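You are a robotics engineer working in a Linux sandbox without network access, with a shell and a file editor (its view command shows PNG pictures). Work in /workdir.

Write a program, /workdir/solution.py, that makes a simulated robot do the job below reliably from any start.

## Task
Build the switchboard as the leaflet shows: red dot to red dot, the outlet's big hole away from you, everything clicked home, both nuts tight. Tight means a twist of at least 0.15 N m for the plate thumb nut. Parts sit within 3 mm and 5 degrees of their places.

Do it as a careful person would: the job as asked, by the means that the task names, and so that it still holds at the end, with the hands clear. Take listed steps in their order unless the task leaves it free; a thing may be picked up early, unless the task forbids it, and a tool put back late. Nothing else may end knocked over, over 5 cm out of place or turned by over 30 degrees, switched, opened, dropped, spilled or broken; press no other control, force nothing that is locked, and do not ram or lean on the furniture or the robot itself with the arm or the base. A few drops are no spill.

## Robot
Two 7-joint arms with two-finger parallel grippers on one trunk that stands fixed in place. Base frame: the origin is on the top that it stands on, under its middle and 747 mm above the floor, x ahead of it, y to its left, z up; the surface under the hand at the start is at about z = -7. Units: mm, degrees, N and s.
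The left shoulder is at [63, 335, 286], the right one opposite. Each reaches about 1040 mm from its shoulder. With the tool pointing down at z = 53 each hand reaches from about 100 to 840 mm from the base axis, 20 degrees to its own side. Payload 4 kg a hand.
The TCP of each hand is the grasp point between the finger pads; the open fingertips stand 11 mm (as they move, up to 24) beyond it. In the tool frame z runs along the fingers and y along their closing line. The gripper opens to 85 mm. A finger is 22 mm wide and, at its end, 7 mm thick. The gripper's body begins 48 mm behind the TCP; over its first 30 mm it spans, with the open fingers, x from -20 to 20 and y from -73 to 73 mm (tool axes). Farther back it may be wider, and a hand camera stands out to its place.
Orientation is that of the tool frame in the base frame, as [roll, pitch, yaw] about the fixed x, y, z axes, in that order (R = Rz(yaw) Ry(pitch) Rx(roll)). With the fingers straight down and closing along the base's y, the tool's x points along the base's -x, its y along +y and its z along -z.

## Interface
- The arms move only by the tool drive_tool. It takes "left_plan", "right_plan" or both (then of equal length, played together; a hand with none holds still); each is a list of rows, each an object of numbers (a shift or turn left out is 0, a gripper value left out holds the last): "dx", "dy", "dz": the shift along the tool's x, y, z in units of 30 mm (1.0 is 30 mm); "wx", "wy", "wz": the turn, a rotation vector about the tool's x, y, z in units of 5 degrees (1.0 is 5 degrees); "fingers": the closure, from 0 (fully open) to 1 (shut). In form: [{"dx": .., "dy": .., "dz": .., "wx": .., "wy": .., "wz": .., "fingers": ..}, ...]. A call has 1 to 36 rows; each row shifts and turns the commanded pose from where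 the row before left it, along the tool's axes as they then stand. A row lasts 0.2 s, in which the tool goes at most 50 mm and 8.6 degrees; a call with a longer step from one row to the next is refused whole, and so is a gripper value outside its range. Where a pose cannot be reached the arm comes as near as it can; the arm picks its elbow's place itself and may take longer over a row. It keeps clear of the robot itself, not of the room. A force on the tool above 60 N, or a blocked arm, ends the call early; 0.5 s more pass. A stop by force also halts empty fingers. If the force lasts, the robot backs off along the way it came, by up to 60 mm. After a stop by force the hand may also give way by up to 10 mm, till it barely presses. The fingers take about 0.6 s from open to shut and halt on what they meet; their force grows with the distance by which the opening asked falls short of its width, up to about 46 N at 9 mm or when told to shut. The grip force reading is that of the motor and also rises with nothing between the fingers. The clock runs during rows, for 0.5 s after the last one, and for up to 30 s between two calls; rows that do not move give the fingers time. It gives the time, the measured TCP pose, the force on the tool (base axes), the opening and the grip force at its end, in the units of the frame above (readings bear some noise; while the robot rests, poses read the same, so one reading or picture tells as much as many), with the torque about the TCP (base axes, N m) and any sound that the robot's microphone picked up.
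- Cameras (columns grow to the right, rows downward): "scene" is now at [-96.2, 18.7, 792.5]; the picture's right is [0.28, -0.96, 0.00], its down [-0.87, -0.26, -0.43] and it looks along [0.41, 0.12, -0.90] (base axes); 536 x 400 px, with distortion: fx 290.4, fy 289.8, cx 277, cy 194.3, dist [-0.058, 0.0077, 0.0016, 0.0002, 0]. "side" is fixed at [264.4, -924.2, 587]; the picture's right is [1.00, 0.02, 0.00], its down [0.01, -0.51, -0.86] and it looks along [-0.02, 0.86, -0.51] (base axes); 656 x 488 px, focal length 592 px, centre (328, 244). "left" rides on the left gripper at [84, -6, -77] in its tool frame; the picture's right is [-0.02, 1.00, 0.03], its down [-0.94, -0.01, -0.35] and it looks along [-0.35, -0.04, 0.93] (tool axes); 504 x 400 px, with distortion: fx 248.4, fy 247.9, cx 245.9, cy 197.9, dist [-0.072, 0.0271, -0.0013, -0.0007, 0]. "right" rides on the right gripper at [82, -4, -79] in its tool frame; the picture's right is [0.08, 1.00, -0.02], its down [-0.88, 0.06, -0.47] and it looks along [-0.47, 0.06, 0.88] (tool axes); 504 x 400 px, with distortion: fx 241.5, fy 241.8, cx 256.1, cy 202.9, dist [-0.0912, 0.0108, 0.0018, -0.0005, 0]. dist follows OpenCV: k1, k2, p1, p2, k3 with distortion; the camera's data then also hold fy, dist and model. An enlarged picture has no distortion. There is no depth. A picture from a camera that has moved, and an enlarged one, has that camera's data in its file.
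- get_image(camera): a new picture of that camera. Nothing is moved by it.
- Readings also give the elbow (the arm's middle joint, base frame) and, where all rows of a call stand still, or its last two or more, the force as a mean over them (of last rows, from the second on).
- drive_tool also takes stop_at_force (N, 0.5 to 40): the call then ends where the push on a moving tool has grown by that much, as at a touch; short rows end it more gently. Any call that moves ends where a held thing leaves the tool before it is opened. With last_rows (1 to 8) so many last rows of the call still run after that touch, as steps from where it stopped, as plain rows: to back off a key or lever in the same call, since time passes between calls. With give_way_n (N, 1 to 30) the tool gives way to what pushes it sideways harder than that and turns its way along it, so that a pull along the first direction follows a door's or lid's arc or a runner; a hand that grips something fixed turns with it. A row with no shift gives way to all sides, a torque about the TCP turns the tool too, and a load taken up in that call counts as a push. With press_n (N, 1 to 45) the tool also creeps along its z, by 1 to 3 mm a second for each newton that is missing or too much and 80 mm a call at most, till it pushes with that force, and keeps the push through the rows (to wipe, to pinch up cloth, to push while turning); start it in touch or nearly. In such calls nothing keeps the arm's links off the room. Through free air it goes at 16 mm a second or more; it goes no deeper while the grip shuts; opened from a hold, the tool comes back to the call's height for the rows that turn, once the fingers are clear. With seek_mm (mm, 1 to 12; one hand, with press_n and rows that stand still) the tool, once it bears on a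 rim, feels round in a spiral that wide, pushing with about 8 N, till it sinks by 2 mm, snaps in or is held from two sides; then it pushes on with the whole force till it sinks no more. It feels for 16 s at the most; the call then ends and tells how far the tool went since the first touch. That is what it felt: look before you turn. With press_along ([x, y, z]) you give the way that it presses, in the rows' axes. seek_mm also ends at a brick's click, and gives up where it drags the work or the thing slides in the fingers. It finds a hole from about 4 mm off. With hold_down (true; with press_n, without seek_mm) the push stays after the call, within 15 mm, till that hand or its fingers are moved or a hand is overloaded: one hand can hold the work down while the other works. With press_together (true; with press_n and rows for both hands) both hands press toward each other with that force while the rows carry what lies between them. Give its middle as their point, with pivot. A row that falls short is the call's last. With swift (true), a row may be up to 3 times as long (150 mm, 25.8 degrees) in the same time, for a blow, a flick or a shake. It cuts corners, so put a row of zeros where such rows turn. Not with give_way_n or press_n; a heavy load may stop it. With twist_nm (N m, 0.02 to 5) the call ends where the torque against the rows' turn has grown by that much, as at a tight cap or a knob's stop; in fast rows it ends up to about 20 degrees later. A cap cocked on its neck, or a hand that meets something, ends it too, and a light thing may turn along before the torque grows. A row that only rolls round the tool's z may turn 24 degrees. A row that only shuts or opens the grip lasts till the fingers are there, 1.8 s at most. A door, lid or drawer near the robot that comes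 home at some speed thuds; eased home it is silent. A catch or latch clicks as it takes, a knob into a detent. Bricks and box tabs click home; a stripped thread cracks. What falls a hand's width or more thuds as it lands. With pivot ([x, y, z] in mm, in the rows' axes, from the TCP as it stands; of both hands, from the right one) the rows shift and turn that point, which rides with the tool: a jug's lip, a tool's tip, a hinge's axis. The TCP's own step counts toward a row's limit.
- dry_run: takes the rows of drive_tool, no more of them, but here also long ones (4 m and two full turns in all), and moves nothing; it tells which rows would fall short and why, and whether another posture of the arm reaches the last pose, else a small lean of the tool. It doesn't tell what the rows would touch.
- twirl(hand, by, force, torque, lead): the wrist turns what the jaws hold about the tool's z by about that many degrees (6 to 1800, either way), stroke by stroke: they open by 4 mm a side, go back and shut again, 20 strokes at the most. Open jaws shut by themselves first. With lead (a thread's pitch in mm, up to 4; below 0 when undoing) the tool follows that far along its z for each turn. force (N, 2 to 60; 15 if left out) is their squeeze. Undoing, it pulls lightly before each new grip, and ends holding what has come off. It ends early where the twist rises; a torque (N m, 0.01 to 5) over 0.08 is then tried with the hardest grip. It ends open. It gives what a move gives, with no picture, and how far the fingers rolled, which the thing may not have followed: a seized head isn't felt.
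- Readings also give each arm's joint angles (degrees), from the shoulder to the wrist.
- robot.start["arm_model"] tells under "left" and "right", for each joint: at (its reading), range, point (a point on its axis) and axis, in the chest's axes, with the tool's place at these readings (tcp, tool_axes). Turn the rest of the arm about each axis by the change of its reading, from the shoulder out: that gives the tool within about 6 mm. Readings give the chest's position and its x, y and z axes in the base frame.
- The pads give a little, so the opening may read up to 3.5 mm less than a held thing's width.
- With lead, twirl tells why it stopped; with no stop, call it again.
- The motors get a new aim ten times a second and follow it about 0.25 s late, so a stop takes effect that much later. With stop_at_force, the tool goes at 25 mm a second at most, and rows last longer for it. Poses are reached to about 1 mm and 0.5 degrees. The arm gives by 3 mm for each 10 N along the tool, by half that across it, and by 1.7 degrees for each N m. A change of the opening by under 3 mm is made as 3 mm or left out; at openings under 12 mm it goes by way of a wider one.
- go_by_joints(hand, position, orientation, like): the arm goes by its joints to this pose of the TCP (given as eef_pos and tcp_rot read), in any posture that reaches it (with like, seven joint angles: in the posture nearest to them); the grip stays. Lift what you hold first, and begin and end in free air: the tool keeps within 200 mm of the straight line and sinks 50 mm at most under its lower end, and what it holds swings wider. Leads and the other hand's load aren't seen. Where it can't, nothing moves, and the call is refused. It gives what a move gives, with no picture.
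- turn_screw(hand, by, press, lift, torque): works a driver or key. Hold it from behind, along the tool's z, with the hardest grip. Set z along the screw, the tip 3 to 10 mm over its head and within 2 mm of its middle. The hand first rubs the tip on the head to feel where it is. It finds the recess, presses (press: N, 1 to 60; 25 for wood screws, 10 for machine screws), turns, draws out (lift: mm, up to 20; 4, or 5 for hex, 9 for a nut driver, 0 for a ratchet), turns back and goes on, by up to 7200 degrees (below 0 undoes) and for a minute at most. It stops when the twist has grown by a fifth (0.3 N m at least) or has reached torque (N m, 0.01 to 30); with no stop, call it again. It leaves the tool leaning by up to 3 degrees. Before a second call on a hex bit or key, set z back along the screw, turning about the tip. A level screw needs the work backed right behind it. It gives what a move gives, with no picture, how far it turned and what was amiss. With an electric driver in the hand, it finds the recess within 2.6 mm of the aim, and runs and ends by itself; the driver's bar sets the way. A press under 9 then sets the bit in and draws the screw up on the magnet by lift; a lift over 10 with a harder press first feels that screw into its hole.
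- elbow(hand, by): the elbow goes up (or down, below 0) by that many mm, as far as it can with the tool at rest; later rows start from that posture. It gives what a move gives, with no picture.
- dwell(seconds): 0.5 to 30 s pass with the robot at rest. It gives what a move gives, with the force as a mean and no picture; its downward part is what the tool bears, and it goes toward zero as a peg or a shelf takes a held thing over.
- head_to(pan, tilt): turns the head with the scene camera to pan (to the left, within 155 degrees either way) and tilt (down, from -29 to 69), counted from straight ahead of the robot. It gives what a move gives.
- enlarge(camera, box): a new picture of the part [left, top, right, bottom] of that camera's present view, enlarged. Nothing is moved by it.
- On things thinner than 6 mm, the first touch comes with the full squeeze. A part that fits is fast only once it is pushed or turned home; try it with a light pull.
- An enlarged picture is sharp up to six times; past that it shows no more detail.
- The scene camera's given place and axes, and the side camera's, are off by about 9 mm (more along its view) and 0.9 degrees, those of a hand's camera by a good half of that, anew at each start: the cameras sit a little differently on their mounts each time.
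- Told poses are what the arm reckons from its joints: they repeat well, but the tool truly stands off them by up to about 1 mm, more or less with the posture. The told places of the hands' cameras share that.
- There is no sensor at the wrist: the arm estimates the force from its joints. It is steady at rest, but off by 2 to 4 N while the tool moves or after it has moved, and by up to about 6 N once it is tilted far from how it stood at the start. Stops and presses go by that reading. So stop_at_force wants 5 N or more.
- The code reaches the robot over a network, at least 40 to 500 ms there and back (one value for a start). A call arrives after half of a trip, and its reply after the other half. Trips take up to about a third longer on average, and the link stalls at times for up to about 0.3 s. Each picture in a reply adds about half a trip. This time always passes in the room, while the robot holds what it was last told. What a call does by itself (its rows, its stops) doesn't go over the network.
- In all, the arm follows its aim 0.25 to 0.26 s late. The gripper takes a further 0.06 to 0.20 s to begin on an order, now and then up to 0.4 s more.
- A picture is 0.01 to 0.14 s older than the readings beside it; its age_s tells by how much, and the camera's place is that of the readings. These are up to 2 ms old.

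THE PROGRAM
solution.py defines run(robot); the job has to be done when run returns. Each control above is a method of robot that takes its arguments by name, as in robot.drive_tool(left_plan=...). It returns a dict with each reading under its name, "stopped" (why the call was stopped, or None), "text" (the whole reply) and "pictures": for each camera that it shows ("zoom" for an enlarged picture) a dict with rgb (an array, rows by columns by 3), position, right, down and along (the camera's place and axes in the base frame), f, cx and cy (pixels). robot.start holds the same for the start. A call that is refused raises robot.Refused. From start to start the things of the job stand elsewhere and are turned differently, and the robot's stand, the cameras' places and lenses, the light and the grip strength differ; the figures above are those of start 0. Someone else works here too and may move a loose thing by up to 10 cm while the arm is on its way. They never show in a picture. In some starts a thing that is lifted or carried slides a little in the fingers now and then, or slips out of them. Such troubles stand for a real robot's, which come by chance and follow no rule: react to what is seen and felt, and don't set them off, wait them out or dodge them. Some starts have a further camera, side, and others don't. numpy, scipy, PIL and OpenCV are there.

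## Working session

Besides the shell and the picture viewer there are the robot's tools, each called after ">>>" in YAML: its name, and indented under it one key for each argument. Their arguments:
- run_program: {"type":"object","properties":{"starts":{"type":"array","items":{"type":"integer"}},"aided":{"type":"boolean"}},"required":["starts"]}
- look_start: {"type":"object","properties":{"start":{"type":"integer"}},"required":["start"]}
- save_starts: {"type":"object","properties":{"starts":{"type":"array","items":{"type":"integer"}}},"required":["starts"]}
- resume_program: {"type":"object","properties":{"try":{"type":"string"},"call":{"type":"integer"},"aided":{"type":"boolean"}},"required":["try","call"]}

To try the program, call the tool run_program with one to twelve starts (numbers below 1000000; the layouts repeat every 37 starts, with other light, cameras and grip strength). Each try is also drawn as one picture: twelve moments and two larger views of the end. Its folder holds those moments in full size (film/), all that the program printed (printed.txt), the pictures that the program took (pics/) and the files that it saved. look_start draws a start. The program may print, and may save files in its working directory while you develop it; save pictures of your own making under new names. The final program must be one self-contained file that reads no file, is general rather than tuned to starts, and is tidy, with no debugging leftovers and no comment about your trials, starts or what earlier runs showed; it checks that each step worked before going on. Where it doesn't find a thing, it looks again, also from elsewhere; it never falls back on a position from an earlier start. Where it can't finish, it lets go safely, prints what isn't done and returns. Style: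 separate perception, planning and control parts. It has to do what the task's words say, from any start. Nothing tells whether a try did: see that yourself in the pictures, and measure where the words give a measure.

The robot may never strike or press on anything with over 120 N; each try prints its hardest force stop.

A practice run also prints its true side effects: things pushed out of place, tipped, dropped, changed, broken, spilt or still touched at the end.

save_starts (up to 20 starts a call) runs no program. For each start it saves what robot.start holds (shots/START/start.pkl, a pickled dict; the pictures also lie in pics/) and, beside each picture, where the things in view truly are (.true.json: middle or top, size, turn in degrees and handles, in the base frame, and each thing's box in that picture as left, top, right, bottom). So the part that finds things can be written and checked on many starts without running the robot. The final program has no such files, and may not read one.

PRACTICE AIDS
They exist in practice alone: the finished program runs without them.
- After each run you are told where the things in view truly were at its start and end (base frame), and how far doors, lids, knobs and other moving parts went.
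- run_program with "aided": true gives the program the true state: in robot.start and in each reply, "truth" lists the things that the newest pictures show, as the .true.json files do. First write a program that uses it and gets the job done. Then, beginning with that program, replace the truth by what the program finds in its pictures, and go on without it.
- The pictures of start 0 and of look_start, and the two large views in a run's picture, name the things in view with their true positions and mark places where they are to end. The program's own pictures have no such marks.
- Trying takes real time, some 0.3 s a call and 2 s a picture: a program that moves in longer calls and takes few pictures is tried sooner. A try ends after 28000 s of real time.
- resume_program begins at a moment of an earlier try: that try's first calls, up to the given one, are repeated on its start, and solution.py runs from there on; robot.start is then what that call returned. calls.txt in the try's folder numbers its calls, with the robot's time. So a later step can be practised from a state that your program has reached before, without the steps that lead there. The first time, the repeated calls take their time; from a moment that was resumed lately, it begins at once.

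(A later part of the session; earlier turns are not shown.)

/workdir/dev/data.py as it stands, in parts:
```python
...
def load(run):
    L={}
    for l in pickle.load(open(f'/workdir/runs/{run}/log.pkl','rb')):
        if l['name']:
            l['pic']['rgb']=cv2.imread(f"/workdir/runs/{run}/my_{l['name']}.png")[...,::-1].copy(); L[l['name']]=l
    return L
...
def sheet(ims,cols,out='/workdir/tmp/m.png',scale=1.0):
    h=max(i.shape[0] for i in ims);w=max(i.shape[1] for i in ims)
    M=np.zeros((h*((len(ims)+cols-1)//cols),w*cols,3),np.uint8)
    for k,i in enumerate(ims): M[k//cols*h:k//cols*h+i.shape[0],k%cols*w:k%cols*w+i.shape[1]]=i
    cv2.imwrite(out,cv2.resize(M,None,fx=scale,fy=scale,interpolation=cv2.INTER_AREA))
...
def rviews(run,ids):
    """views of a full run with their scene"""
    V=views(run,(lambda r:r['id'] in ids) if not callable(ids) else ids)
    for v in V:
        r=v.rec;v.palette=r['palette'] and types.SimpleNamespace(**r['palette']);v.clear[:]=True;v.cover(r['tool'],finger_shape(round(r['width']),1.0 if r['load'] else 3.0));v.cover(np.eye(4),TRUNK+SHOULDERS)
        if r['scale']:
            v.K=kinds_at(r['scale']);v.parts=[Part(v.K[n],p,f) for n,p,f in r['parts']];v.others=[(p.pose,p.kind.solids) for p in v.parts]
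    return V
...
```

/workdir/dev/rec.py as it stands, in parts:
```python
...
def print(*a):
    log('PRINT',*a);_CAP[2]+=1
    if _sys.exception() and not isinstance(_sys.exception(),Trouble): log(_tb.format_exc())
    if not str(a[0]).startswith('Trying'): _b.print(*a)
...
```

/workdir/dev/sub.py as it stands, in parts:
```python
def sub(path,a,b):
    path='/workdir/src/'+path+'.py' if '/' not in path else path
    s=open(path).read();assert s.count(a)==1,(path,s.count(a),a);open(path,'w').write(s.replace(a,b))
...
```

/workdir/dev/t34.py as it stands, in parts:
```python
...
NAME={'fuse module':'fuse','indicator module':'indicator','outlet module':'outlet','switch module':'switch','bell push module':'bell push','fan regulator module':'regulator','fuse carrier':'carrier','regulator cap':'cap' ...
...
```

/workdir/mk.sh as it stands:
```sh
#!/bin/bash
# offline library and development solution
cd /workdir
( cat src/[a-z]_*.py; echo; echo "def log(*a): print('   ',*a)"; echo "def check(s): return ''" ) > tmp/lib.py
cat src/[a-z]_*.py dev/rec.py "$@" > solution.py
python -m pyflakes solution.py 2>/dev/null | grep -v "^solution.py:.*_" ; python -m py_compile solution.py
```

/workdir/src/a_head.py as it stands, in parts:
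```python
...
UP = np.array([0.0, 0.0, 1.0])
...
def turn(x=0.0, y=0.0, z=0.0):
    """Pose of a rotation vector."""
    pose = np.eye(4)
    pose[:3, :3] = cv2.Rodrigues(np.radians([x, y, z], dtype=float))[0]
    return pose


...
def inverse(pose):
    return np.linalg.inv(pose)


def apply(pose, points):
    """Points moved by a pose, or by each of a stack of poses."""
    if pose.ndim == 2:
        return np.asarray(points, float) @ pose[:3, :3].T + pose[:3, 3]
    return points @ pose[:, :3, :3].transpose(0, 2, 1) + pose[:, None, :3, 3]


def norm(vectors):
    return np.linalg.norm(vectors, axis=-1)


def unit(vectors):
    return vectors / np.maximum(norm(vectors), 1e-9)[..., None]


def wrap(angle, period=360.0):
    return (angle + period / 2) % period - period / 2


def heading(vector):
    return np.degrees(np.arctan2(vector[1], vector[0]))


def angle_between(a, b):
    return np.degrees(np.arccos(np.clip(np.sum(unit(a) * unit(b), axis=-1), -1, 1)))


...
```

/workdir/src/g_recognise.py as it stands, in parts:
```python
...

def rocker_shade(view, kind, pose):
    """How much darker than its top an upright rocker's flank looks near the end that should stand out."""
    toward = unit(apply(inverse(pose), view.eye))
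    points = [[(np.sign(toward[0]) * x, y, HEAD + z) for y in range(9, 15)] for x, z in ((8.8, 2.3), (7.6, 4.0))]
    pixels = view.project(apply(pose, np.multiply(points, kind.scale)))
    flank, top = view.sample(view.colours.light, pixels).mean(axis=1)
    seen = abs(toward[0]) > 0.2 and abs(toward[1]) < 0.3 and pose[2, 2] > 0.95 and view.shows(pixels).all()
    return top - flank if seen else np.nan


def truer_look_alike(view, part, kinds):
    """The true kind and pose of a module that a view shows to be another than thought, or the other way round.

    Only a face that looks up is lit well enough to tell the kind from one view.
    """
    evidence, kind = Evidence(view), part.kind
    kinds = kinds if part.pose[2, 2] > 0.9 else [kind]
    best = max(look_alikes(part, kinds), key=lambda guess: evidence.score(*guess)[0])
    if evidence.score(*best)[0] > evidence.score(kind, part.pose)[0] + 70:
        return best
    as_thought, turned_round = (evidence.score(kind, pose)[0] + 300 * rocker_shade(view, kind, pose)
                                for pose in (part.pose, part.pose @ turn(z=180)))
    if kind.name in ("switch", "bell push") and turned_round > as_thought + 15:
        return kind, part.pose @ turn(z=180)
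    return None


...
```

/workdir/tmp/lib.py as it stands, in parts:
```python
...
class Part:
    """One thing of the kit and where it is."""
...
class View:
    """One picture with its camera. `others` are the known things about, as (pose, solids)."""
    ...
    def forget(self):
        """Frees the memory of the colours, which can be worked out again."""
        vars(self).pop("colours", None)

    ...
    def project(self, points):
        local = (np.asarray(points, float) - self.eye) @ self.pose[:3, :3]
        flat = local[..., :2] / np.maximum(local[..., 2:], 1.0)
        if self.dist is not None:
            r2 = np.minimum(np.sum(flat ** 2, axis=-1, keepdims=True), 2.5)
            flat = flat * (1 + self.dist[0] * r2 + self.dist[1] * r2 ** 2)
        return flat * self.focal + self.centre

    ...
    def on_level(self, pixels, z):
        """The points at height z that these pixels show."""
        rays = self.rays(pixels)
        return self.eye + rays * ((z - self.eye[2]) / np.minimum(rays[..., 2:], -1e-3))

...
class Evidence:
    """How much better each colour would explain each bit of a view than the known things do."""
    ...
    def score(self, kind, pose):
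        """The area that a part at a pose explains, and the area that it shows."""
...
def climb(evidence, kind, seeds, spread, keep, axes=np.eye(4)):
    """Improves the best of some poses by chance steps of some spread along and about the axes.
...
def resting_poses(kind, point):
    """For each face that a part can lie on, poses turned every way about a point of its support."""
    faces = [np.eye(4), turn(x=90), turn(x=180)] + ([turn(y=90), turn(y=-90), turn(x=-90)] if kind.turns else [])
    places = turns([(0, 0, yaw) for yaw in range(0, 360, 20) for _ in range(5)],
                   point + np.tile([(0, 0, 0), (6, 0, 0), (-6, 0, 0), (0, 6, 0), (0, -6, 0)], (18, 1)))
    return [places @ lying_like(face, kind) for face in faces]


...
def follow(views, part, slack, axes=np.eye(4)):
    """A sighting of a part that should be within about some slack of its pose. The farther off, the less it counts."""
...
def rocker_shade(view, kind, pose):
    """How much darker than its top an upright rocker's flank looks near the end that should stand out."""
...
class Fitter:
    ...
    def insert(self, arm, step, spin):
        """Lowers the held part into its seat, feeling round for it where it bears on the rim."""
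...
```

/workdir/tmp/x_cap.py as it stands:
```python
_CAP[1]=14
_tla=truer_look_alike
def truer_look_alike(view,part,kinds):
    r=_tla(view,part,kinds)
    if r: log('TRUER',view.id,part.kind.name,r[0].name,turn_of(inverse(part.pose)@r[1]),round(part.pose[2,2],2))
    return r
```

View /workdir/tmp/m.png

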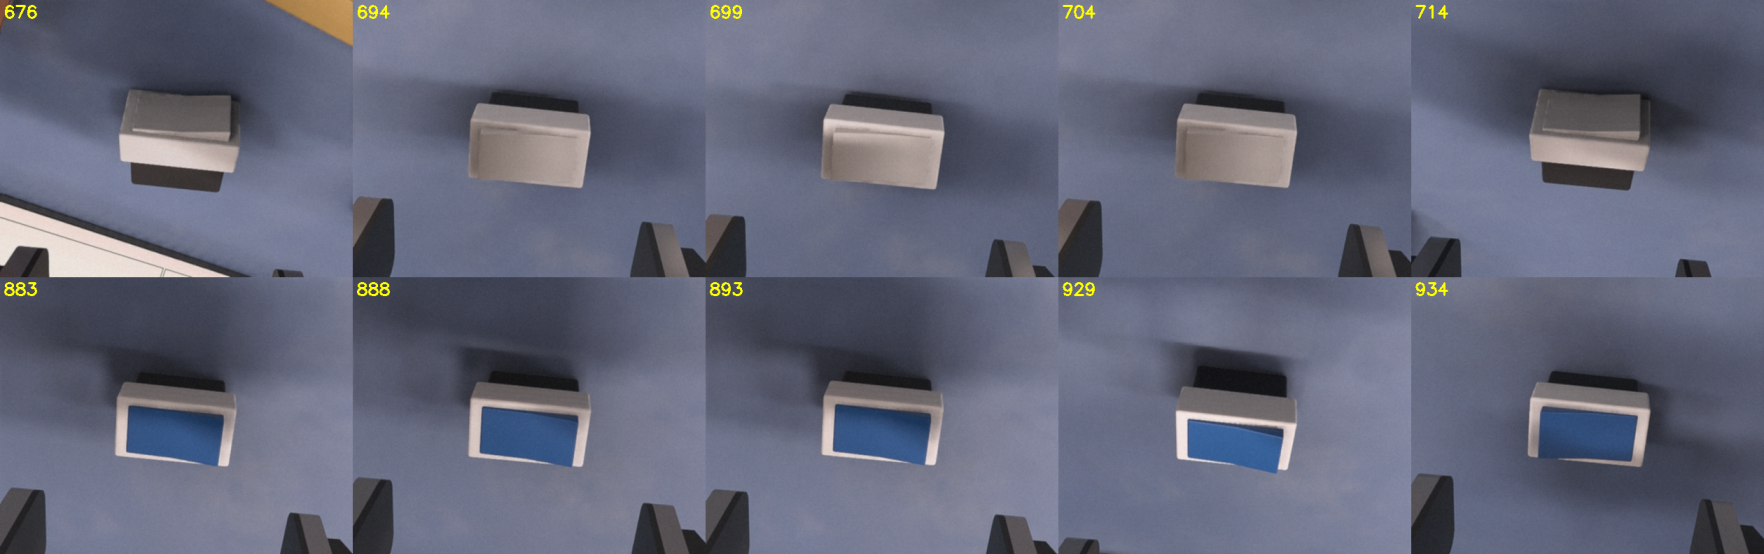

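```bash
cd /workdir && grep -l "rocker_shade\|truer_look" dev/*.py; cat dev/t70.py; echo ------; cat dev/t61.py; cat src/e_fit.py; ls runs | tr '\n' ' '
```

```text
dev/t48.py
dev/t51.py
from data import *
from t34 import NAME
import glob
def hard(pat):
  for d in sorted(sum((glob.glob(f'/workdir/runs/{a}') for a in pat),[])):
    run=d.split('/')[-1];V=rviews(run,lambda r:'inspect_small' in r['tag'] and 'survey' not in r['tag'])
    for key,W in itertools.groupby(V,lambda v:tuple(v.rec['args'][0])):
        W=list(W)[:3];place=np.array(key)-12*UP;T=W[-1].rec['truth'];T=(T['things'] if isinstance(T,dict) else T) or []
        T=[t for t in T if norm((t['centre']-place)[:2])<22 and NAME.get(t['name']) not in(None,'grid','plate') and min(norm(p.middle-t['centre']) for p in W[0].parts)>6]
        if T and len(W)==3:
            kinds=[k for n,k in W[0].K.items() if not k.long and not any(p.fitted and p.kind is k and n not in('switch','nut') for p in W[0].parts)]
            yield run,W,place,kinds,W[0].K[NAME[T[0]['name']]],T[0]
if __name__=='__main__':
  ims=[]
  for run,W,place,kinds,k,T in hard(sys.argv[2:]):
    t=time.time();s=recognise(W,kinds,[k],place,True);e=norm(apply(s.pose,s.kind.middle)-T['centre']);tl=angle_between(s.pose[:3,2],UP)
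    bad=e>2.5 or abs(tl-T['tilt'])>10 or s.kind is not k or not s.likely
    print(run[1:3]+run[-2:],W[0].id,f"{k.name} {s.match:.2f} {s.support:.2f}"+(f" !!{s.kind.name} e{e:.0f} {tl:.0f}/{T['tilt']} {time.time()-t:.0f}s" if bad else ''),end='; ',flush=True)
    if bad: ims.append(show(W[1],s.kind,s.pose))
  if ims: sheet(ims,4,out=f'/workdir/tmp/{sys.argv[1]}.png',scale=.5)
------
from t60 import *
ims=[]
for run,W,name,T,last in cases():
    if not T: continue
    c=state(run,W[0].id);sc=c.scene;sc.parts=W[0].parts;k=W[0].K[name]
    p=Part(k,shift(*W[0].rec['args'][0][:2],90)@turn(z=-90));t=time.time()
    P=find_long_part(W,p,sc.heights())
    print(run,name,apply(P,k.middle)-T['centre'],round(wrap(heading(P[:3,0])-T['yaw'],180),1),round(angle_between(P[:3,2],UP)),T['tilt'],round(time.time()-t,1))


def first_hits(view, scene, pixels):
    """Colour, distance and face normal of what a scene of (pose, solids) shows at these pixels."""
    rays = view.rays(pixels)
    colour = np.full(len(rays), "table", dtype="U8")
    distance, normal = np.full(len(rays), np.inf), np.zeros_like(rays)
    for pose, solids in scene:
        eye, local = apply(inverse(pose), view.eye), rays @ pose[:3, :3]
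        for solid in solids:
            corners = view.project(apply(pose, solid.corners))
            near = np.flatnonzero(np.all((pixels >= corners.min(axis=0)) & (pixels <= corners.max(axis=0)), axis=1))
            if len(near):
                reach, face = solid.hit(eye, local[near])
                nearer = reach < distance[near]
                hits = near[nearer]
                colour[hits], distance[hits], normal[hits] = solid.colour, reach[nearer], face[nearer] @ pose[:3, :3].T
    return colour, distance, normal


class Outline:
    """Points along the edges that a shape shows in a view, and where the picture has them.

    Each of `rows` holds a point of the shape, the edge's normal in the picture, its fillet and its solid's number.
    """

    SPACING = 7.0

    def __init__(self, view, pose, solids):
        self.view = view
        rows = []
        for index, solid in enumerate(solids):
            world = apply(pose, solid.core)
            pixels, depths = view.project(world), view.depth(world)
            if depths.min() < 5:
                continue
            hull = cv2.convexHull(pixels.astype(np.float32), returnPoints=False)[:, 0]
            edges = {tuple(sorted(pair)) for pair in zip(hull, np.roll(hull, 1))} | set(solid.creases)
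            for a, b in edges:
                count = min(int(norm(pixels[b] - pixels[a]) / self.SPACING + 0.75), 400)
                share = (np.arange(count) + 0.5) / max(count, 1)
                share = share * depths[a] / (share * depths[a] + (1 - share) * depths[b])
                normal = unit((pixels[b] - pixels[a])[::-1] * [1, -1])
                normal *= 1 if normal @ (pixels[a] - pixels.mean(axis=0)) >= 0 else -1
                points = solid.core[a] + share[:, None] * (solid.core[b] - solid.core[a])
                rows.append(np.column_stack([points, np.tile([*normal, solid.fillet, index], (count, 1))]))
        self.rows = np.vstack(rows) if rows else np.zeros((0, 7))
        self.keep(view.shows(self.pixels(pose), 4))
        self.keep(self._visible(pose, solids))
        self.found = self.pixels(pose)
        self.weight = np.zeros(len(self.rows))

    def keep(self, which):
        self.rows = self.rows[which]

    def pixel_size(self, pose, scale=1.0):
        return self.view.depth(apply(pose, self.rows[:, :3] * scale)) / self.view.focal[0]

    def pixels(self, pose, scale=1.0):
        rounding = self.rows[:, 5] * scale / self.pixel_size(pose, scale)
        return self.view.project(apply(pose, self.rows[:, :3] * scale)) + self.rows[:, 3:5] * rounding[:, None]

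    def _visible(self, pose, solids):
        """Edges that nothing hides and that part two colours or two differently lit faces."""
        scene = [(pose, solids)] + self.view.others
        pixels, normals = self.pixels(pose), self.rows[:, 3:5]
        own = norm(apply(pose, self.rows[:, :3]) - self.view.eye)
        own_colour = np.array([solid.colour for solid in solids])[self.rows[:, 6].astype(int)]
        inside = 1.5 + 1.8 * (own_colour == "mirror") / self.pixel_size(pose)
        beyond = 1.5 + 0.45 * self.rows[:, 5] / self.pixel_size(pose)
        colour, distance, face = (np.split(values, 2) for values in first_hits(
            self.view, scene, np.vstack([pixels - inside[:, None] * normals, pixels + beyond[:, None] * normals])))
        sharp = np.array([bool(solid.creases) for solid in solids])[self.rows[:, 6].astype(int)]
        unhidden = (colour[0] == own_colour) & (np.maximum(*distance) > own - 2.5)
        return unhidden & ((colour[0] != colour[1]) | (sharp & (np.sum(face[0] * face[1], axis=1) < 0.5)))

    def search(self, pose, reach):
        """Looks across each edge, up to reach mm away, for the strongest step in colour."""
        if not len(self.rows):
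            return
        pixels, normals = self.pixels(pose), self.rows[:, 3:5]
        span = int(max(reach / np.median(self.pixel_size(pose)), 3.0)) + 2
        offsets = np.arange(-span, span + 1.0)
        across = pixels[:, None] + normals[:, None] * offsets[:, None]
        along = (normals[:, ::-1] * [1, -1])[:, None]
        profile = np.mean([self.view.sample(self.view.opponent, across + k * along) for k in (-3, -1, 1, 3)], axis=0)
        step = norm(profile[:, 2:] - profile[:, :-2])
        contrast = step / np.sqrt(profile[:, 1:-1, 0] + 20)
        peak = (step[:, 1:-1] >= step[:, :-2]) & (step[:, 1:-1] >= step[:, 2:])
        merit = peak * np.minimum(contrast[:, 1:-1], 1.5) * (1 - 0.6 * (offsets[2:-2] / span) ** 2)
        rows, best = np.arange(len(step)), merit.argmax(axis=1) + 1
        fine = peak_offset(step[rows, best - 1], step[rows, best], step[rows, best + 1])
        self.found = pixels + normals * (offsets[best + 1] + fine)[:, None]
        self.weight = np.clip((merit.max(axis=1) - 0.2) / 0.6, 0, 1)

    def errors(self, pose, scale=1.0):
        """Distance in mm of each edge point from where it was found."""
        across = np.sum((self.pixels(pose, scale) - self.found) * self.rows[:, 3:5], axis=1)
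        return across * self.pixel_size(pose, scale)


class Fit:
    """A pose fitted to pictures; `support` is the share of the edges that they confirm."""

    def __init__(self, views, solids, pose, slack, reaches=(3.0, 1.5, 0.8), frame=None, scale_slack=0.0):
        """slack: how far (mm, degrees) the pose may shift along and turn about the axes of frame."""
        frame = shift(*pose[:3, 3]) if frame is None else frame
        within = inverse(frame) @ pose
        slack = np.append(slack, scale_slack)
        free = np.flatnonzero(slack)
        values = np.zeros(7)

        def pose_of(v):
            return frame @ shift(*v[:3]) @ turn(*v[3:6]) @ within

        def errors(v):
            return np.concatenate([o.errors(pose_of(v), (1 + v[6]) / drawn) for o in outlines])

        for reach in reaches:
            drawn = 1 + values[6]
            shape = [solid.scaled(drawn) for solid in solids] if values[6] else solids
            outlines = [Outline(view, pose_of(values), shape) for view in views]
            for outline in outlines:
                outline.search(pose_of(values), reach)
            weight = np.concatenate([outline.weight for outline in outlines])
            size = np.concatenate([outline.pixel_size(pose_of(values)) for outline in outlines])
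            start, error = values.copy(), errors(values)
            jacobian = np.column_stack([(errors(values + 1e-3 * np.eye(7)[i]) - error) / 1e-3 for i in free])
            for tolerance in np.geomspace(reach / 2, reach / 5, 8):
                left = error + jacobian @ (values - start)[free]
                trust = weight / (1 + (left / np.maximum(tolerance, 0.7 * size)) ** 2) ** 2 / (0.5 + 2 * size) ** 2
                normal = jacobian.T @ (jacobian * trust[:, None]) + np.diag(slack[free] ** -2.0)
                values[free] -= np.linalg.solve(normal, jacobian.T @ (trust * left) + values[free] / slack[free] ** 2)
        self.pose, self.scale = pose_of(values), 1 + values[6]
        confirmed = (np.abs(errors(values)) < 0.25 + 1.2 * size) & (weight > 0.15)
        self.count = int(confirmed.sum())
        self.support = self.count / max(len(confirmed), 20)
001_start0 003_start0 004_start0 005_start0 005_start5 005_start6 006_start0 007_start0 008_start0 009_start0 010_start0 011_start0 012_start0 013_start0 014_start0 015_start0 015_start1 015_start12 015_start14 015_start16 015_start4 015_start5 015_start7 016_start0 017_start0 017_start14 017_start2 017_start3 017_start4 017_start6 017_start8 017_start9 018_start2 018_start9 019_start2 020_start2 020_start3 020_start8 020_start9 021_start0 022_start2 022_start3 022_start8 022_start9 023_start0 023_start1 023_start3 023_start4 023_start5 023_start6 024_start3 025_start10 025_start11 025_start12 025_start13 025_start5 025_start7 026_start13 027_start13 028_start7 029_start7 030_start7 031_start7 032_start7 033_start14 033_start15 033_start16 033_start17 033_start18 033_start19 034_start37 034_start38 034_start39 034_start40 034_start41 034_start42 034_start53 034_start55 035_start43 035_start44 035_start45 035_start46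 035_start47 035_start48 036_start43 037_start43 038_start48 039_start48 040_start49 040_start50 040_start51 040_start52 040_start54 040_start56 041_start51 042_start74 042_start75 042_start76 042_start77 042_start78 042_start79 043_start74 043_start76 043_start79 043_start80 043_start81 043_start82 044_start83 044_start84 044_start85 044_start86 044_start87 044_start88 044_start89 044_start90 045_start84 046_start84 047_start84 048_start111 048_start76 048_start81 048_start91 048_start92 048_start93 049_start112 049_start114 050_start20 050_start21 050_start22 050_start23 050_start24 050_start25 050_start26 050_start27 050_start28 050_start29 052_start21 052_start23 
```

```bash
cd /workdir && cat dev/t48.py; echo -----; cat dev/t51.py; ./mk.sh tmp/x_cap.py; cat > dev/t75.py <<'E'
"""collect upright rocker confirm views with their true pose"""
from data import *
from t34 import NAME
import glob
out=[]
for d in sorted(sum((glob.glob(f'/workdir/runs/{a}') for a in sys.argv[1:]),[])):
    run=d.split('/')[-1]
    try: V=rviews(run,lambda r:r['tag'][0]=='confirm' and r['args'][1]<200)
    except Exception as e: print(run,'skip',e);continue
    n=0
    for v in V:
        p=min(v.parts,key=lambda p:norm(p.middle-v.rec['args'][0]))
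        T=v.rec['truth'];T=(T['things'] if isinstance(T,dict) else T) or []
        T=[t for t in T if norm(t['centre']-p.middle)<6 and NAME.get(t['name'])==p.kind.name]
        if not T or p.kind.name not in('switch','bell push'): continue
        if p.pose[2,2]<0.95: continue
        pose=p.pose if abs(wrap(heading(p.pose[:3,0])-T[0]['yaw']))<90 else p.pose@turn(z=180)
        out.append((run,v.id,p.kind.name,pose,pose is not p.pose));n+=1
    print(run,n,end='; ',flush=True)
pickle.dump(out,open('/workdir/tmp/rockers.pkl','wb'));print(len(out),sum(o[-1] for o in out))
E
cd dev && export OMP_NUM_THREADS=1 && python t75.py '033*' '034*' '035*' '040*' '042*' '043*' '044*' '048*' '049*' '052*'
```

```text
from data import *
for run in sys.argv[1:]:
    print('\n',run,end=' ')
    for v in rviews(run,lambda r:r['tag'][0]=='confirm'):
        p=min(v.parts,key=lambda p:norm(p.middle-v.rec['args'][0]));v.others=[o for o in v.others if o[0] is not p.pose]
        if not p.kind.in_row: continue
        s=follow([v],p,(4,4,0,4,4,8));K=[k for k in v.K.values() if not k.long]
        if not s.likely: continue
        a=truer_look_alike(v,Part(p.kind,s.pose),K)
        if a: print('FALSE',v.id,p.kind.name,a[0].name,end='; ')
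        if p.kind.turns==(0,):
            b=truer_look_alike(v,Part(p.kind,s.pose@turn(z=180)),K);print(p.kind.name[0]+'U'*int(s.pose[2,2]>.9)+('+' if b else '-'),end=' ')
-----
from data import *
ims=[]
for run in sys.argv[1:]:
    for v in rviews(run,lambda r:r['tag'][0]=='confirm' and min(r['parts'],key=lambda p:norm(p[1][:3,3]-r['args'][0]))[0]=='bell push'):
        p=min(v.parts,key=lambda p:norm(p.middle-v.rec['args'][0]));v.others=[o for o in v.others if o[0] is not p.pose]
        if p.pose[2,2]<.9: continue
        s=follow([v],p,(4,4,0,4,4,8));E=Evidence(v)
        print(run,v.id,*[round(100*rocker_shade(v,p.kind,s.pose@turn(z=z))) for z in (0,180)],round(E.score(p.kind,s.pose)[0]-E.score(p.kind,s.pose@turn(z=180))[0]))
        c=v.project(p.middle+8*UP).astype(int);ims.append(cv2.getRectSubPix(v.rgb[...,::-1].copy(),(230,170),c.tolist()))
sheet(ims,5)
033_start14 6; 033_start15 6; 033_start16 4; 033_start17 6; 033_start18 6; 033_start19 6; 034_start37 6; 034_start38 6; 034_start39 7; 034_start40 7; 034_start41 6; 034_start42 6; 034_start53 6; 034_start55 6; 035_start43 0; 035_start44 12; 035_start45 6; 035_start46 0; 035_start47 0; 035_start48 4; 040_start49 7; 040_start50 6; 040_start51 6; 040_start52 10; 040_start54 6; 040_start56 11; 042_start74 7; 042_start75 8; 042_start76 7; 042_start77 7; 042_start78 8; 042_start79 6; 043_start74 8; 043_start76 0; 043_start79 6; 043_start80 8; 043_start81 7; 043_start82 6; 044_start83 6; 044_start84 6; 044_start85 6; 044_start86 6; 044_start87 6; 044_start88 6; 044_start89 6; 044_start90 6; 048_start111 8; 048_start76 9; 048_start81 7; 048_start91 7; 048_start92 7; 048_start93 6; 049_start112 6; 049_start114 6; 052_start21 6; 052_start23 6; 346 0
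```

```bash
cd /workdir/dev && export OMP_NUM_THREADS=1 && cat > t76.py <<'E'
from data import *
R=pickle.load(open('/workdir/tmp/rockers.pkl','rb'));out=[]
for run,G in itertools.groupby(R,lambda r:r[0]):
    G={g[1]:g for g in G}
    for v in rviews(run,list(G)):
        _,_,name,pose,_=G[v.id];k=v.K[name]
        p=min(v.parts,key=lambda p:norm(p.middle-v.rec['args'][0]));v.others=[o for o in v.others if o[0] is not p.pose]
        row=[run,v.id,name];P=[]
        for z in (0,180):
            s=follow([v],Part(k,pose@turn(z=z)),(4,4,0,4,4,8),turn(z=heading(pose[:3,0])));E=Evidence(v)
            sc=[E.score(k,s.pose@turn(z=a))[0] for a in (0,180)];sh=[300*rocker_shade(v,k,s.pose@turn(z=a)) for a in (0,180)]
            row+=[sc[0]-sc[1],sh[0]-sh[1],s.support];P.append(s.pose)
        row+=[unit(apply(inverse(pose),v.eye)),P];out.append(row);v.forget()
pickle.dump(out,open('/workdir/tmp/rockers2.pkl','wb'))
for name in('switch','bell push'):
    A=np.array([[*r[3:9],*r[9]] for r in out if r[2]==name]);ok=np.isfinite(A[:,1])
    print(name,len(A),'seen',ok.sum(),'false flip',np.sum(A[ok,0]+A[ok,1]<-15),'missed',np.sum(~(A[:,3]+A[:,4]<-15)))
    for j,n in enumerate(['score T','shade T','sup T','score F','shade F','sup F','tx','ty']): print(' ',n,np.nanpercentile(np.abs(A[:,j]) if j>5 else A[:,j],[0,2,10,50,90,98,100]))
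E
time python t76.py
```

```text
switch 295 seen 295 false flip 0 missed 8
  score T [-6.61 -0.95  0.    3.79 10.97 16.9  29.15]
  shade T [ -3.44  12.24  38.85  78.02 138.51 172.65 204.07]
  sup T [0.59 0.87 0.98 1.   1.   1.   1.  ]
  score F [-28.03 -17.43 -10.68  -3.74   0.     0.71   2.71]
  shade F [-204.74 -175.9  -139.26  -78.46  -38.17  -12.41    5.26]
  sup F [0.7  0.87 0.92 1.   1.   1.   1.  ]
  tx [0.22 0.3  0.41 0.45 0.57 0.6  0.69]
  ty [0.   0.   0.01 0.02 0.04 0.07 0.08]
bell push 51 seen 51 false flip 0 missed 1
  score T [17.05 17.43 26.47 36.71 53.48 56.54 58.28]
  shade T [-23.16 -11.5   22.53  47.8  124.52 162.33 191.03]
  sup T [0.92 0.92 0.92 0.93 0.93 0.93 0.93]
  score F [-59.39 -54.94 -51.93 -36.08 -23.74 -11.8   -3.66]
  shade F [-191.02 -163.01 -124.38  -48.01  -22.59   10.48   22.9 ]
  sup F [0.83 0.83 0.86 0.88 0.9  0.9  0.91]
  tx [0.3  0.31 0.32 0.45 0.51 0.59 0.6 ]
  ty [0.   0.   0.01 0.02 0.04 0.07 0.08]
real	0m40.750s
user	0m38.245s
sys	0m0.361s
```

```bash
cd /workdir/dev && export OMP_NUM_THREADS=1 && cat > t77.py <<'E'
from data import *
import json
ref=rviews('052_start21',lambda r:r['tag'][0]=='confirm' and r['arm']=='left')[0];level=ref.rec['level'];K=ref.K
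ims=[];out=[]
for i,name in [(676,'switch'),(694,'switch'),(699,'switch'),(704,'switch'),(709,'switch'),(714,'switch'),(731,'switch'),(756,'switch'),(798,'switch'),(838,'switch')]+[(j,'bell push') for j in(883,888,893,898,914,924,929,934)]:
    pic=json.load(open(f'/workdir/runs/050_start21/pics/{i}_zoom.json'));pic['rgb']=cv2.imread(f'/workdir/runs/050_start21/pics/{i}_zoom.png')[...,::-1].copy()
    v=View(pic,None,ref.palette);v.pose=v.told@inverse(ref.told)@ref.pose;k=K[name]
    c=v.on_level(v.size/2,level+18);c[2]=level;E=Evidence(v)
    _,pose=climb([E],k,resting_poses(k,c)[0],(3.5,3.5,0.01,0,0,10),6);txt=''
    for z in (0,180):
        s=follow([v],Part(k,pose@turn(z=z)),(4,4,0,4,4,8),turn(z=heading(pose[:3,0])))
        sc=[E.score(k,s.pose@turn(z=a))[0] for a in (0,180)];sh=[300*rocker_shade(v,k,s.pose@turn(z=a)) for a in (0,180)]
        txt+=f' | yaw {heading(s.pose[:3,0]):.0f} tilt {angle_between(s.pose[:3,2],UP):.1f} sup {s.support:.2f} sc {sc[0]-sc[1]:.0f} sh {sh[0]:.0f} {sh[1]:.0f}'
    print(i,name,txt,unit(apply(inverse(pose),v.eye)))
    ims.append(cv2.resize(cv2.getRectSubPix(v.rgb[...,::-1].copy(),(220,170),v.project(apply(pose,k.middle)).tolist()),None,fx=1.4,fy=1.4));v.forget();out.append((i,name,v,pose))
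sheet(ims,6);pickle.dump(out,open('/workdir/tmp/rock21.pkl','wb'))
E
python t77.py
```

```text
676 switch  | yaw -157 tilt 5.4 sup 0.38 sc -0 sh 0 21 | yaw 22 tilt 11.8 sup 0.46 sc 3 sh 11 0 [ 0.75 -0.06  0.66]
694 switch  | yaw -180 tilt 0.1 sup 1.00 sc -5 sh 2 -22 | yaw 0 tilt 0.1 sup 1.00 sc 5 sh -22 2 [-0.46  0.02  0.89]
699 switch  | yaw 180 tilt 0.0 sup 1.00 sc -1 sh -9 32 | yaw -0 tilt 0.0 sup 1.00 sc 1 sh 32 -9 [-0.44  0.02  0.9 ]
704 switch  | yaw -0 tilt 0.1 sup 1.00 sc 5 sh -24 -3 | yaw 180 tilt 0.1 sup 1.00 sc -5 sh -3 -24 [ 0.45 -0.01  0.89]
709 switch  | yaw -0 tilt 0.0 sup 0.96 sc 6 sh 126 0 | yaw 180 tilt 0.0 sup 0.96 sc -6 sh 1 127 [-0.46  0.01  0.89]
714 switch  | yaw -178 tilt 0.2 sup 0.35 sc 7 sh 2 -204 | yaw 2 tilt 0.0 sup 0.21 sc -8 sh 29 6 [0.74 0.12 0.66]
731 switch  | yaw -180 tilt 0.1 sup 0.89 sc -19 sh 14 37 | yaw 0 tilt 0.1 sup 0.99 sc 20 sh 37 14 [-0.65  0.01  0.76]
756 switch  | yaw -120 tilt 0.1 sup 1.00 sc -1 sh 15 150 | yaw 60 tilt 0.1 sup 1.00 sc 1 sh 149 15 [-0.46  0.01  0.89]
798 switch  | yaw -179 tilt 0.1 sup 0.97 sc -1 sh 73 -2 | yaw 1 tilt 0.1 sup 0.98 sc 1 sh -2 72 [-0.41 -0.03  0.91]
838 switch  | yaw -79 tilt 0.1 sup 1.00 sc 4 sh 145 4 | yaw 101 tilt 0.1 sup 1.00 sc -4 sh 4 145 [-0.42 -0.01  0.91]
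883 bell push  | yaw -178 tilt 0.2 sup 0.92 sc 46 sh -22 44 | yaw 0 tilt 0.5 sup 0.89 sc -27 sh 39 -14 [-0.44  0.05  0.9 ]
888 bell push  | yaw -179 tilt 0.1 sup 0.92 sc 36 sh 77 3 | yaw 0 tilt 0.1 sup 0.90 sc -35 sh 3 76 [-0.46  0.02  0.89]
893 bell push  | yaw 0 tilt 0.1 sup 0.89 sc -29 sh 35 -26 | yaw -180 tilt 0.1 sup 0.92 sc 31 sh -26 36 [ 0.44 -0.02  0.9 ]
898 bell push  | yaw -0 tilt 0.2 sup 0.90 sc -37 sh 3 80 | yaw 180 tilt 0.2 sup 0.93 sc 37 sh 80 3 [ 0.46 -0.01  0.89]
914 bell push  | yaw -179 tilt 0.2 sup 0.93 sc 36 sh -29 47 | yaw 1 tilt 0.2 sup 0.88 sc -34 sh 48 -30 [-0.44  0.03  0.9 ]
924 bell push  | yaw -0 tilt 0.1 sup 0.87 sc -17 sh -29 -71 | yaw 180 tilt 0.1 sup 0.93 sc 24 sh -71 -29 [ 0.32 -0.01  0.95]
929 bell push  | yaw 179 tilt 0.3 sup 0.92 sc 42 sh 123 -22 | yaw -2 tilt 0.2 sup 0.82 sc -43 sh -25 120 [-0.65 -0.01  0.76]
934 bell push  | yaw -0 tilt 0.1 sup 0.89 sc -38 sh -4 35 | yaw 180 tilt 0.1 sup 0.93 sc 39 sh 36 -4 [-0.46  0.01  0.89]
```

View /workdir/tmp/m.png

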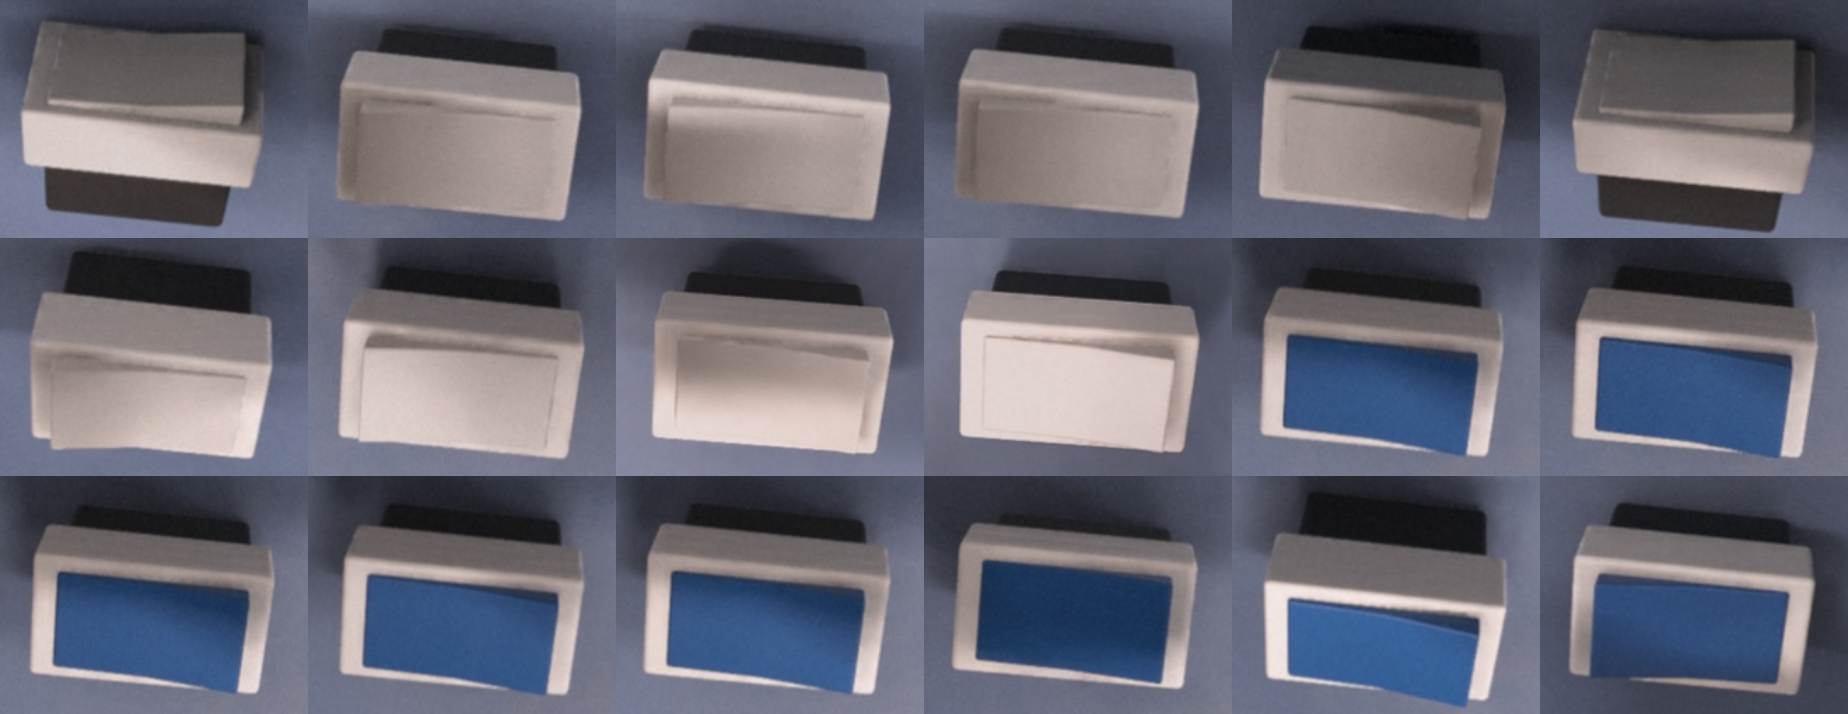

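```bash
cd /workdir && python - <<'E'
import sys;sys.path.insert(0,'dev')
from sub import sub
sub('src/g_recognise.py','''def rocker_shade(view, kind, pose):
    """How much darker than its top an upright rocker's flank looks near the end that should stand out."""''','''def rocker_contrast(view, kind, pose):
    """How much an upright rocker's flank differs from its top near the end that should stand out."""''')
sub('src/g_recognise.py','return top - flank if seen','return abs(top - flank) if seen')
sub('src/g_recognise.py','300 * rocker_shade(','300 * rocker_contrast(')
E
./mk.sh tmp/x_cap.py; cd dev; sed -i 's/rocker_shade/rocker_contrast/g' t76.py t77.py; export OMP_NUM_THREADS=1; python t76.py; python - <<'E'
import pickle,numpy as np
out=pickle.load(open('/workdir/tmp/rockers2.pkl','rb'))
for r in sorted(out,key=lambda r:r[3]+r[4])[:14]: print(r[:3],np.round(r[3:9],2),r[9].round(2))
E
```

```text
switch 295 seen 295 false flip 0 missed 16
  score T [-6.61 -0.95  0.    3.79 10.97 16.9  29.15]
  shade T [ -3.44   5.95  26.96  74.5  137.21 172.65 204.07]
  sup T [0.59 0.87 0.98 1.   1.   1.   1.  ]
  score F [-28.03 -17.43 -10.68  -3.74   0.     0.71   2.71]
  shade F [-204.74 -175.9  -138.84  -74.7   -27.39   -6.13    5.26]
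  sup F [0.7  0.87 0.92 1.   1.   1.   1.  ]
  tx [0.22 0.3  0.41 0.45 0.57 0.6  0.69]
  ty [0.   0.   0.01 0.02 0.04 0.07 0.08]
bell push 51 seen 51 false flip 0 missed 13
  score T [17.05 17.43 26.47 36.71 53.48 56.54 58.28]
  shade T [-46.66 -37.25 -27.92  15.36 124.52 162.33 191.03]
  sup T [0.92 0.92 0.92 0.93 0.93 0.93 0.93]
  score F [-59.39 -54.94 -51.93 -36.08 -23.74 -11.8   -3.66]
  shade F [-191.02 -163.01 -124.38  -14.74   29.     44.25   48.01]
  sup F [0.83 0.83 0.86 0.88 0.9  0.9  0.91]
  tx [0.3  0.31 0.32 0.45 0.51 0.59 0.6 ]
  ty [0.   0.   0.01 0.02 0.04 0.07 0.08]
['048_start92', 730, 'bell push'] [ 32.33 -46.66   0.93 -28.87  48.01   0.88] [-0.32  0.04  0.95]
['034_start55', 748, 'bell push'] [ 17.05 -27.3    0.93 -11.8   25.94   0.87] [-0.31  0.02  0.95]
['042_start75', 825, 'bell push'] [ 17.43 -24.13   0.93 -14.66  20.55   0.87] [0.32 0.   0.95]
['033_start18', 696, 'bell push'] [ 21.19 -27.23   0.93 -20.6   29.     0.88] [-0.33 -0.04  0.94]
['034_start38', 711, 'bell push'] [ 26.47 -28.78   0.93 -23.74  31.19   0.87] [-0.31  0.03  0.95]
['035_start45', 755, 'switch'] [ 0.16 -0.48  1.   -0.16  0.81  1.  ] [-0.4  -0.04  0.91]
['048_start76', 561, 'switch'] [ 0.94 -0.22  1.   -0.94 -0.17  1.  ] [-0.45  0.01  0.89]
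['034_start53', 678, 'bell push'] [ 18.61 -16.69   0.93 -18.61  21.86   0.87] [-0.3  -0.03  0.95]
['044_start88', 717, 'bell push'] [ 37.75 -34.16   0.92 -37.85  40.27   0.89] [ 0.45 -0.01  0.89]
['035_start45', 700, 'switch'] [ 0.22  4.05  0.99 -0.22 -4.35  0.99] [-0.4  -0.04  0.91]
['042_start75', 720, 'switch'] [ 0.99  3.96  1.   -0.99 -3.96  1.  ] [0.37 0.   0.93]
['052_start21', 912, 'switch'] [ 0.    6.21  1.    0.   -6.38  1.  ] [ 0.46 -0.02  0.89]
['049_start112', 700, 'bell push'] [ 34.5  -27.92   0.93 -30.09  28.92   0.88] [-0.35  0.03  0.94]
['033_start17', 679, 'switch'] [-1.13  7.79  1.    1.13 -7.79  1.  ] [-0.33  0.04  0.94]
```

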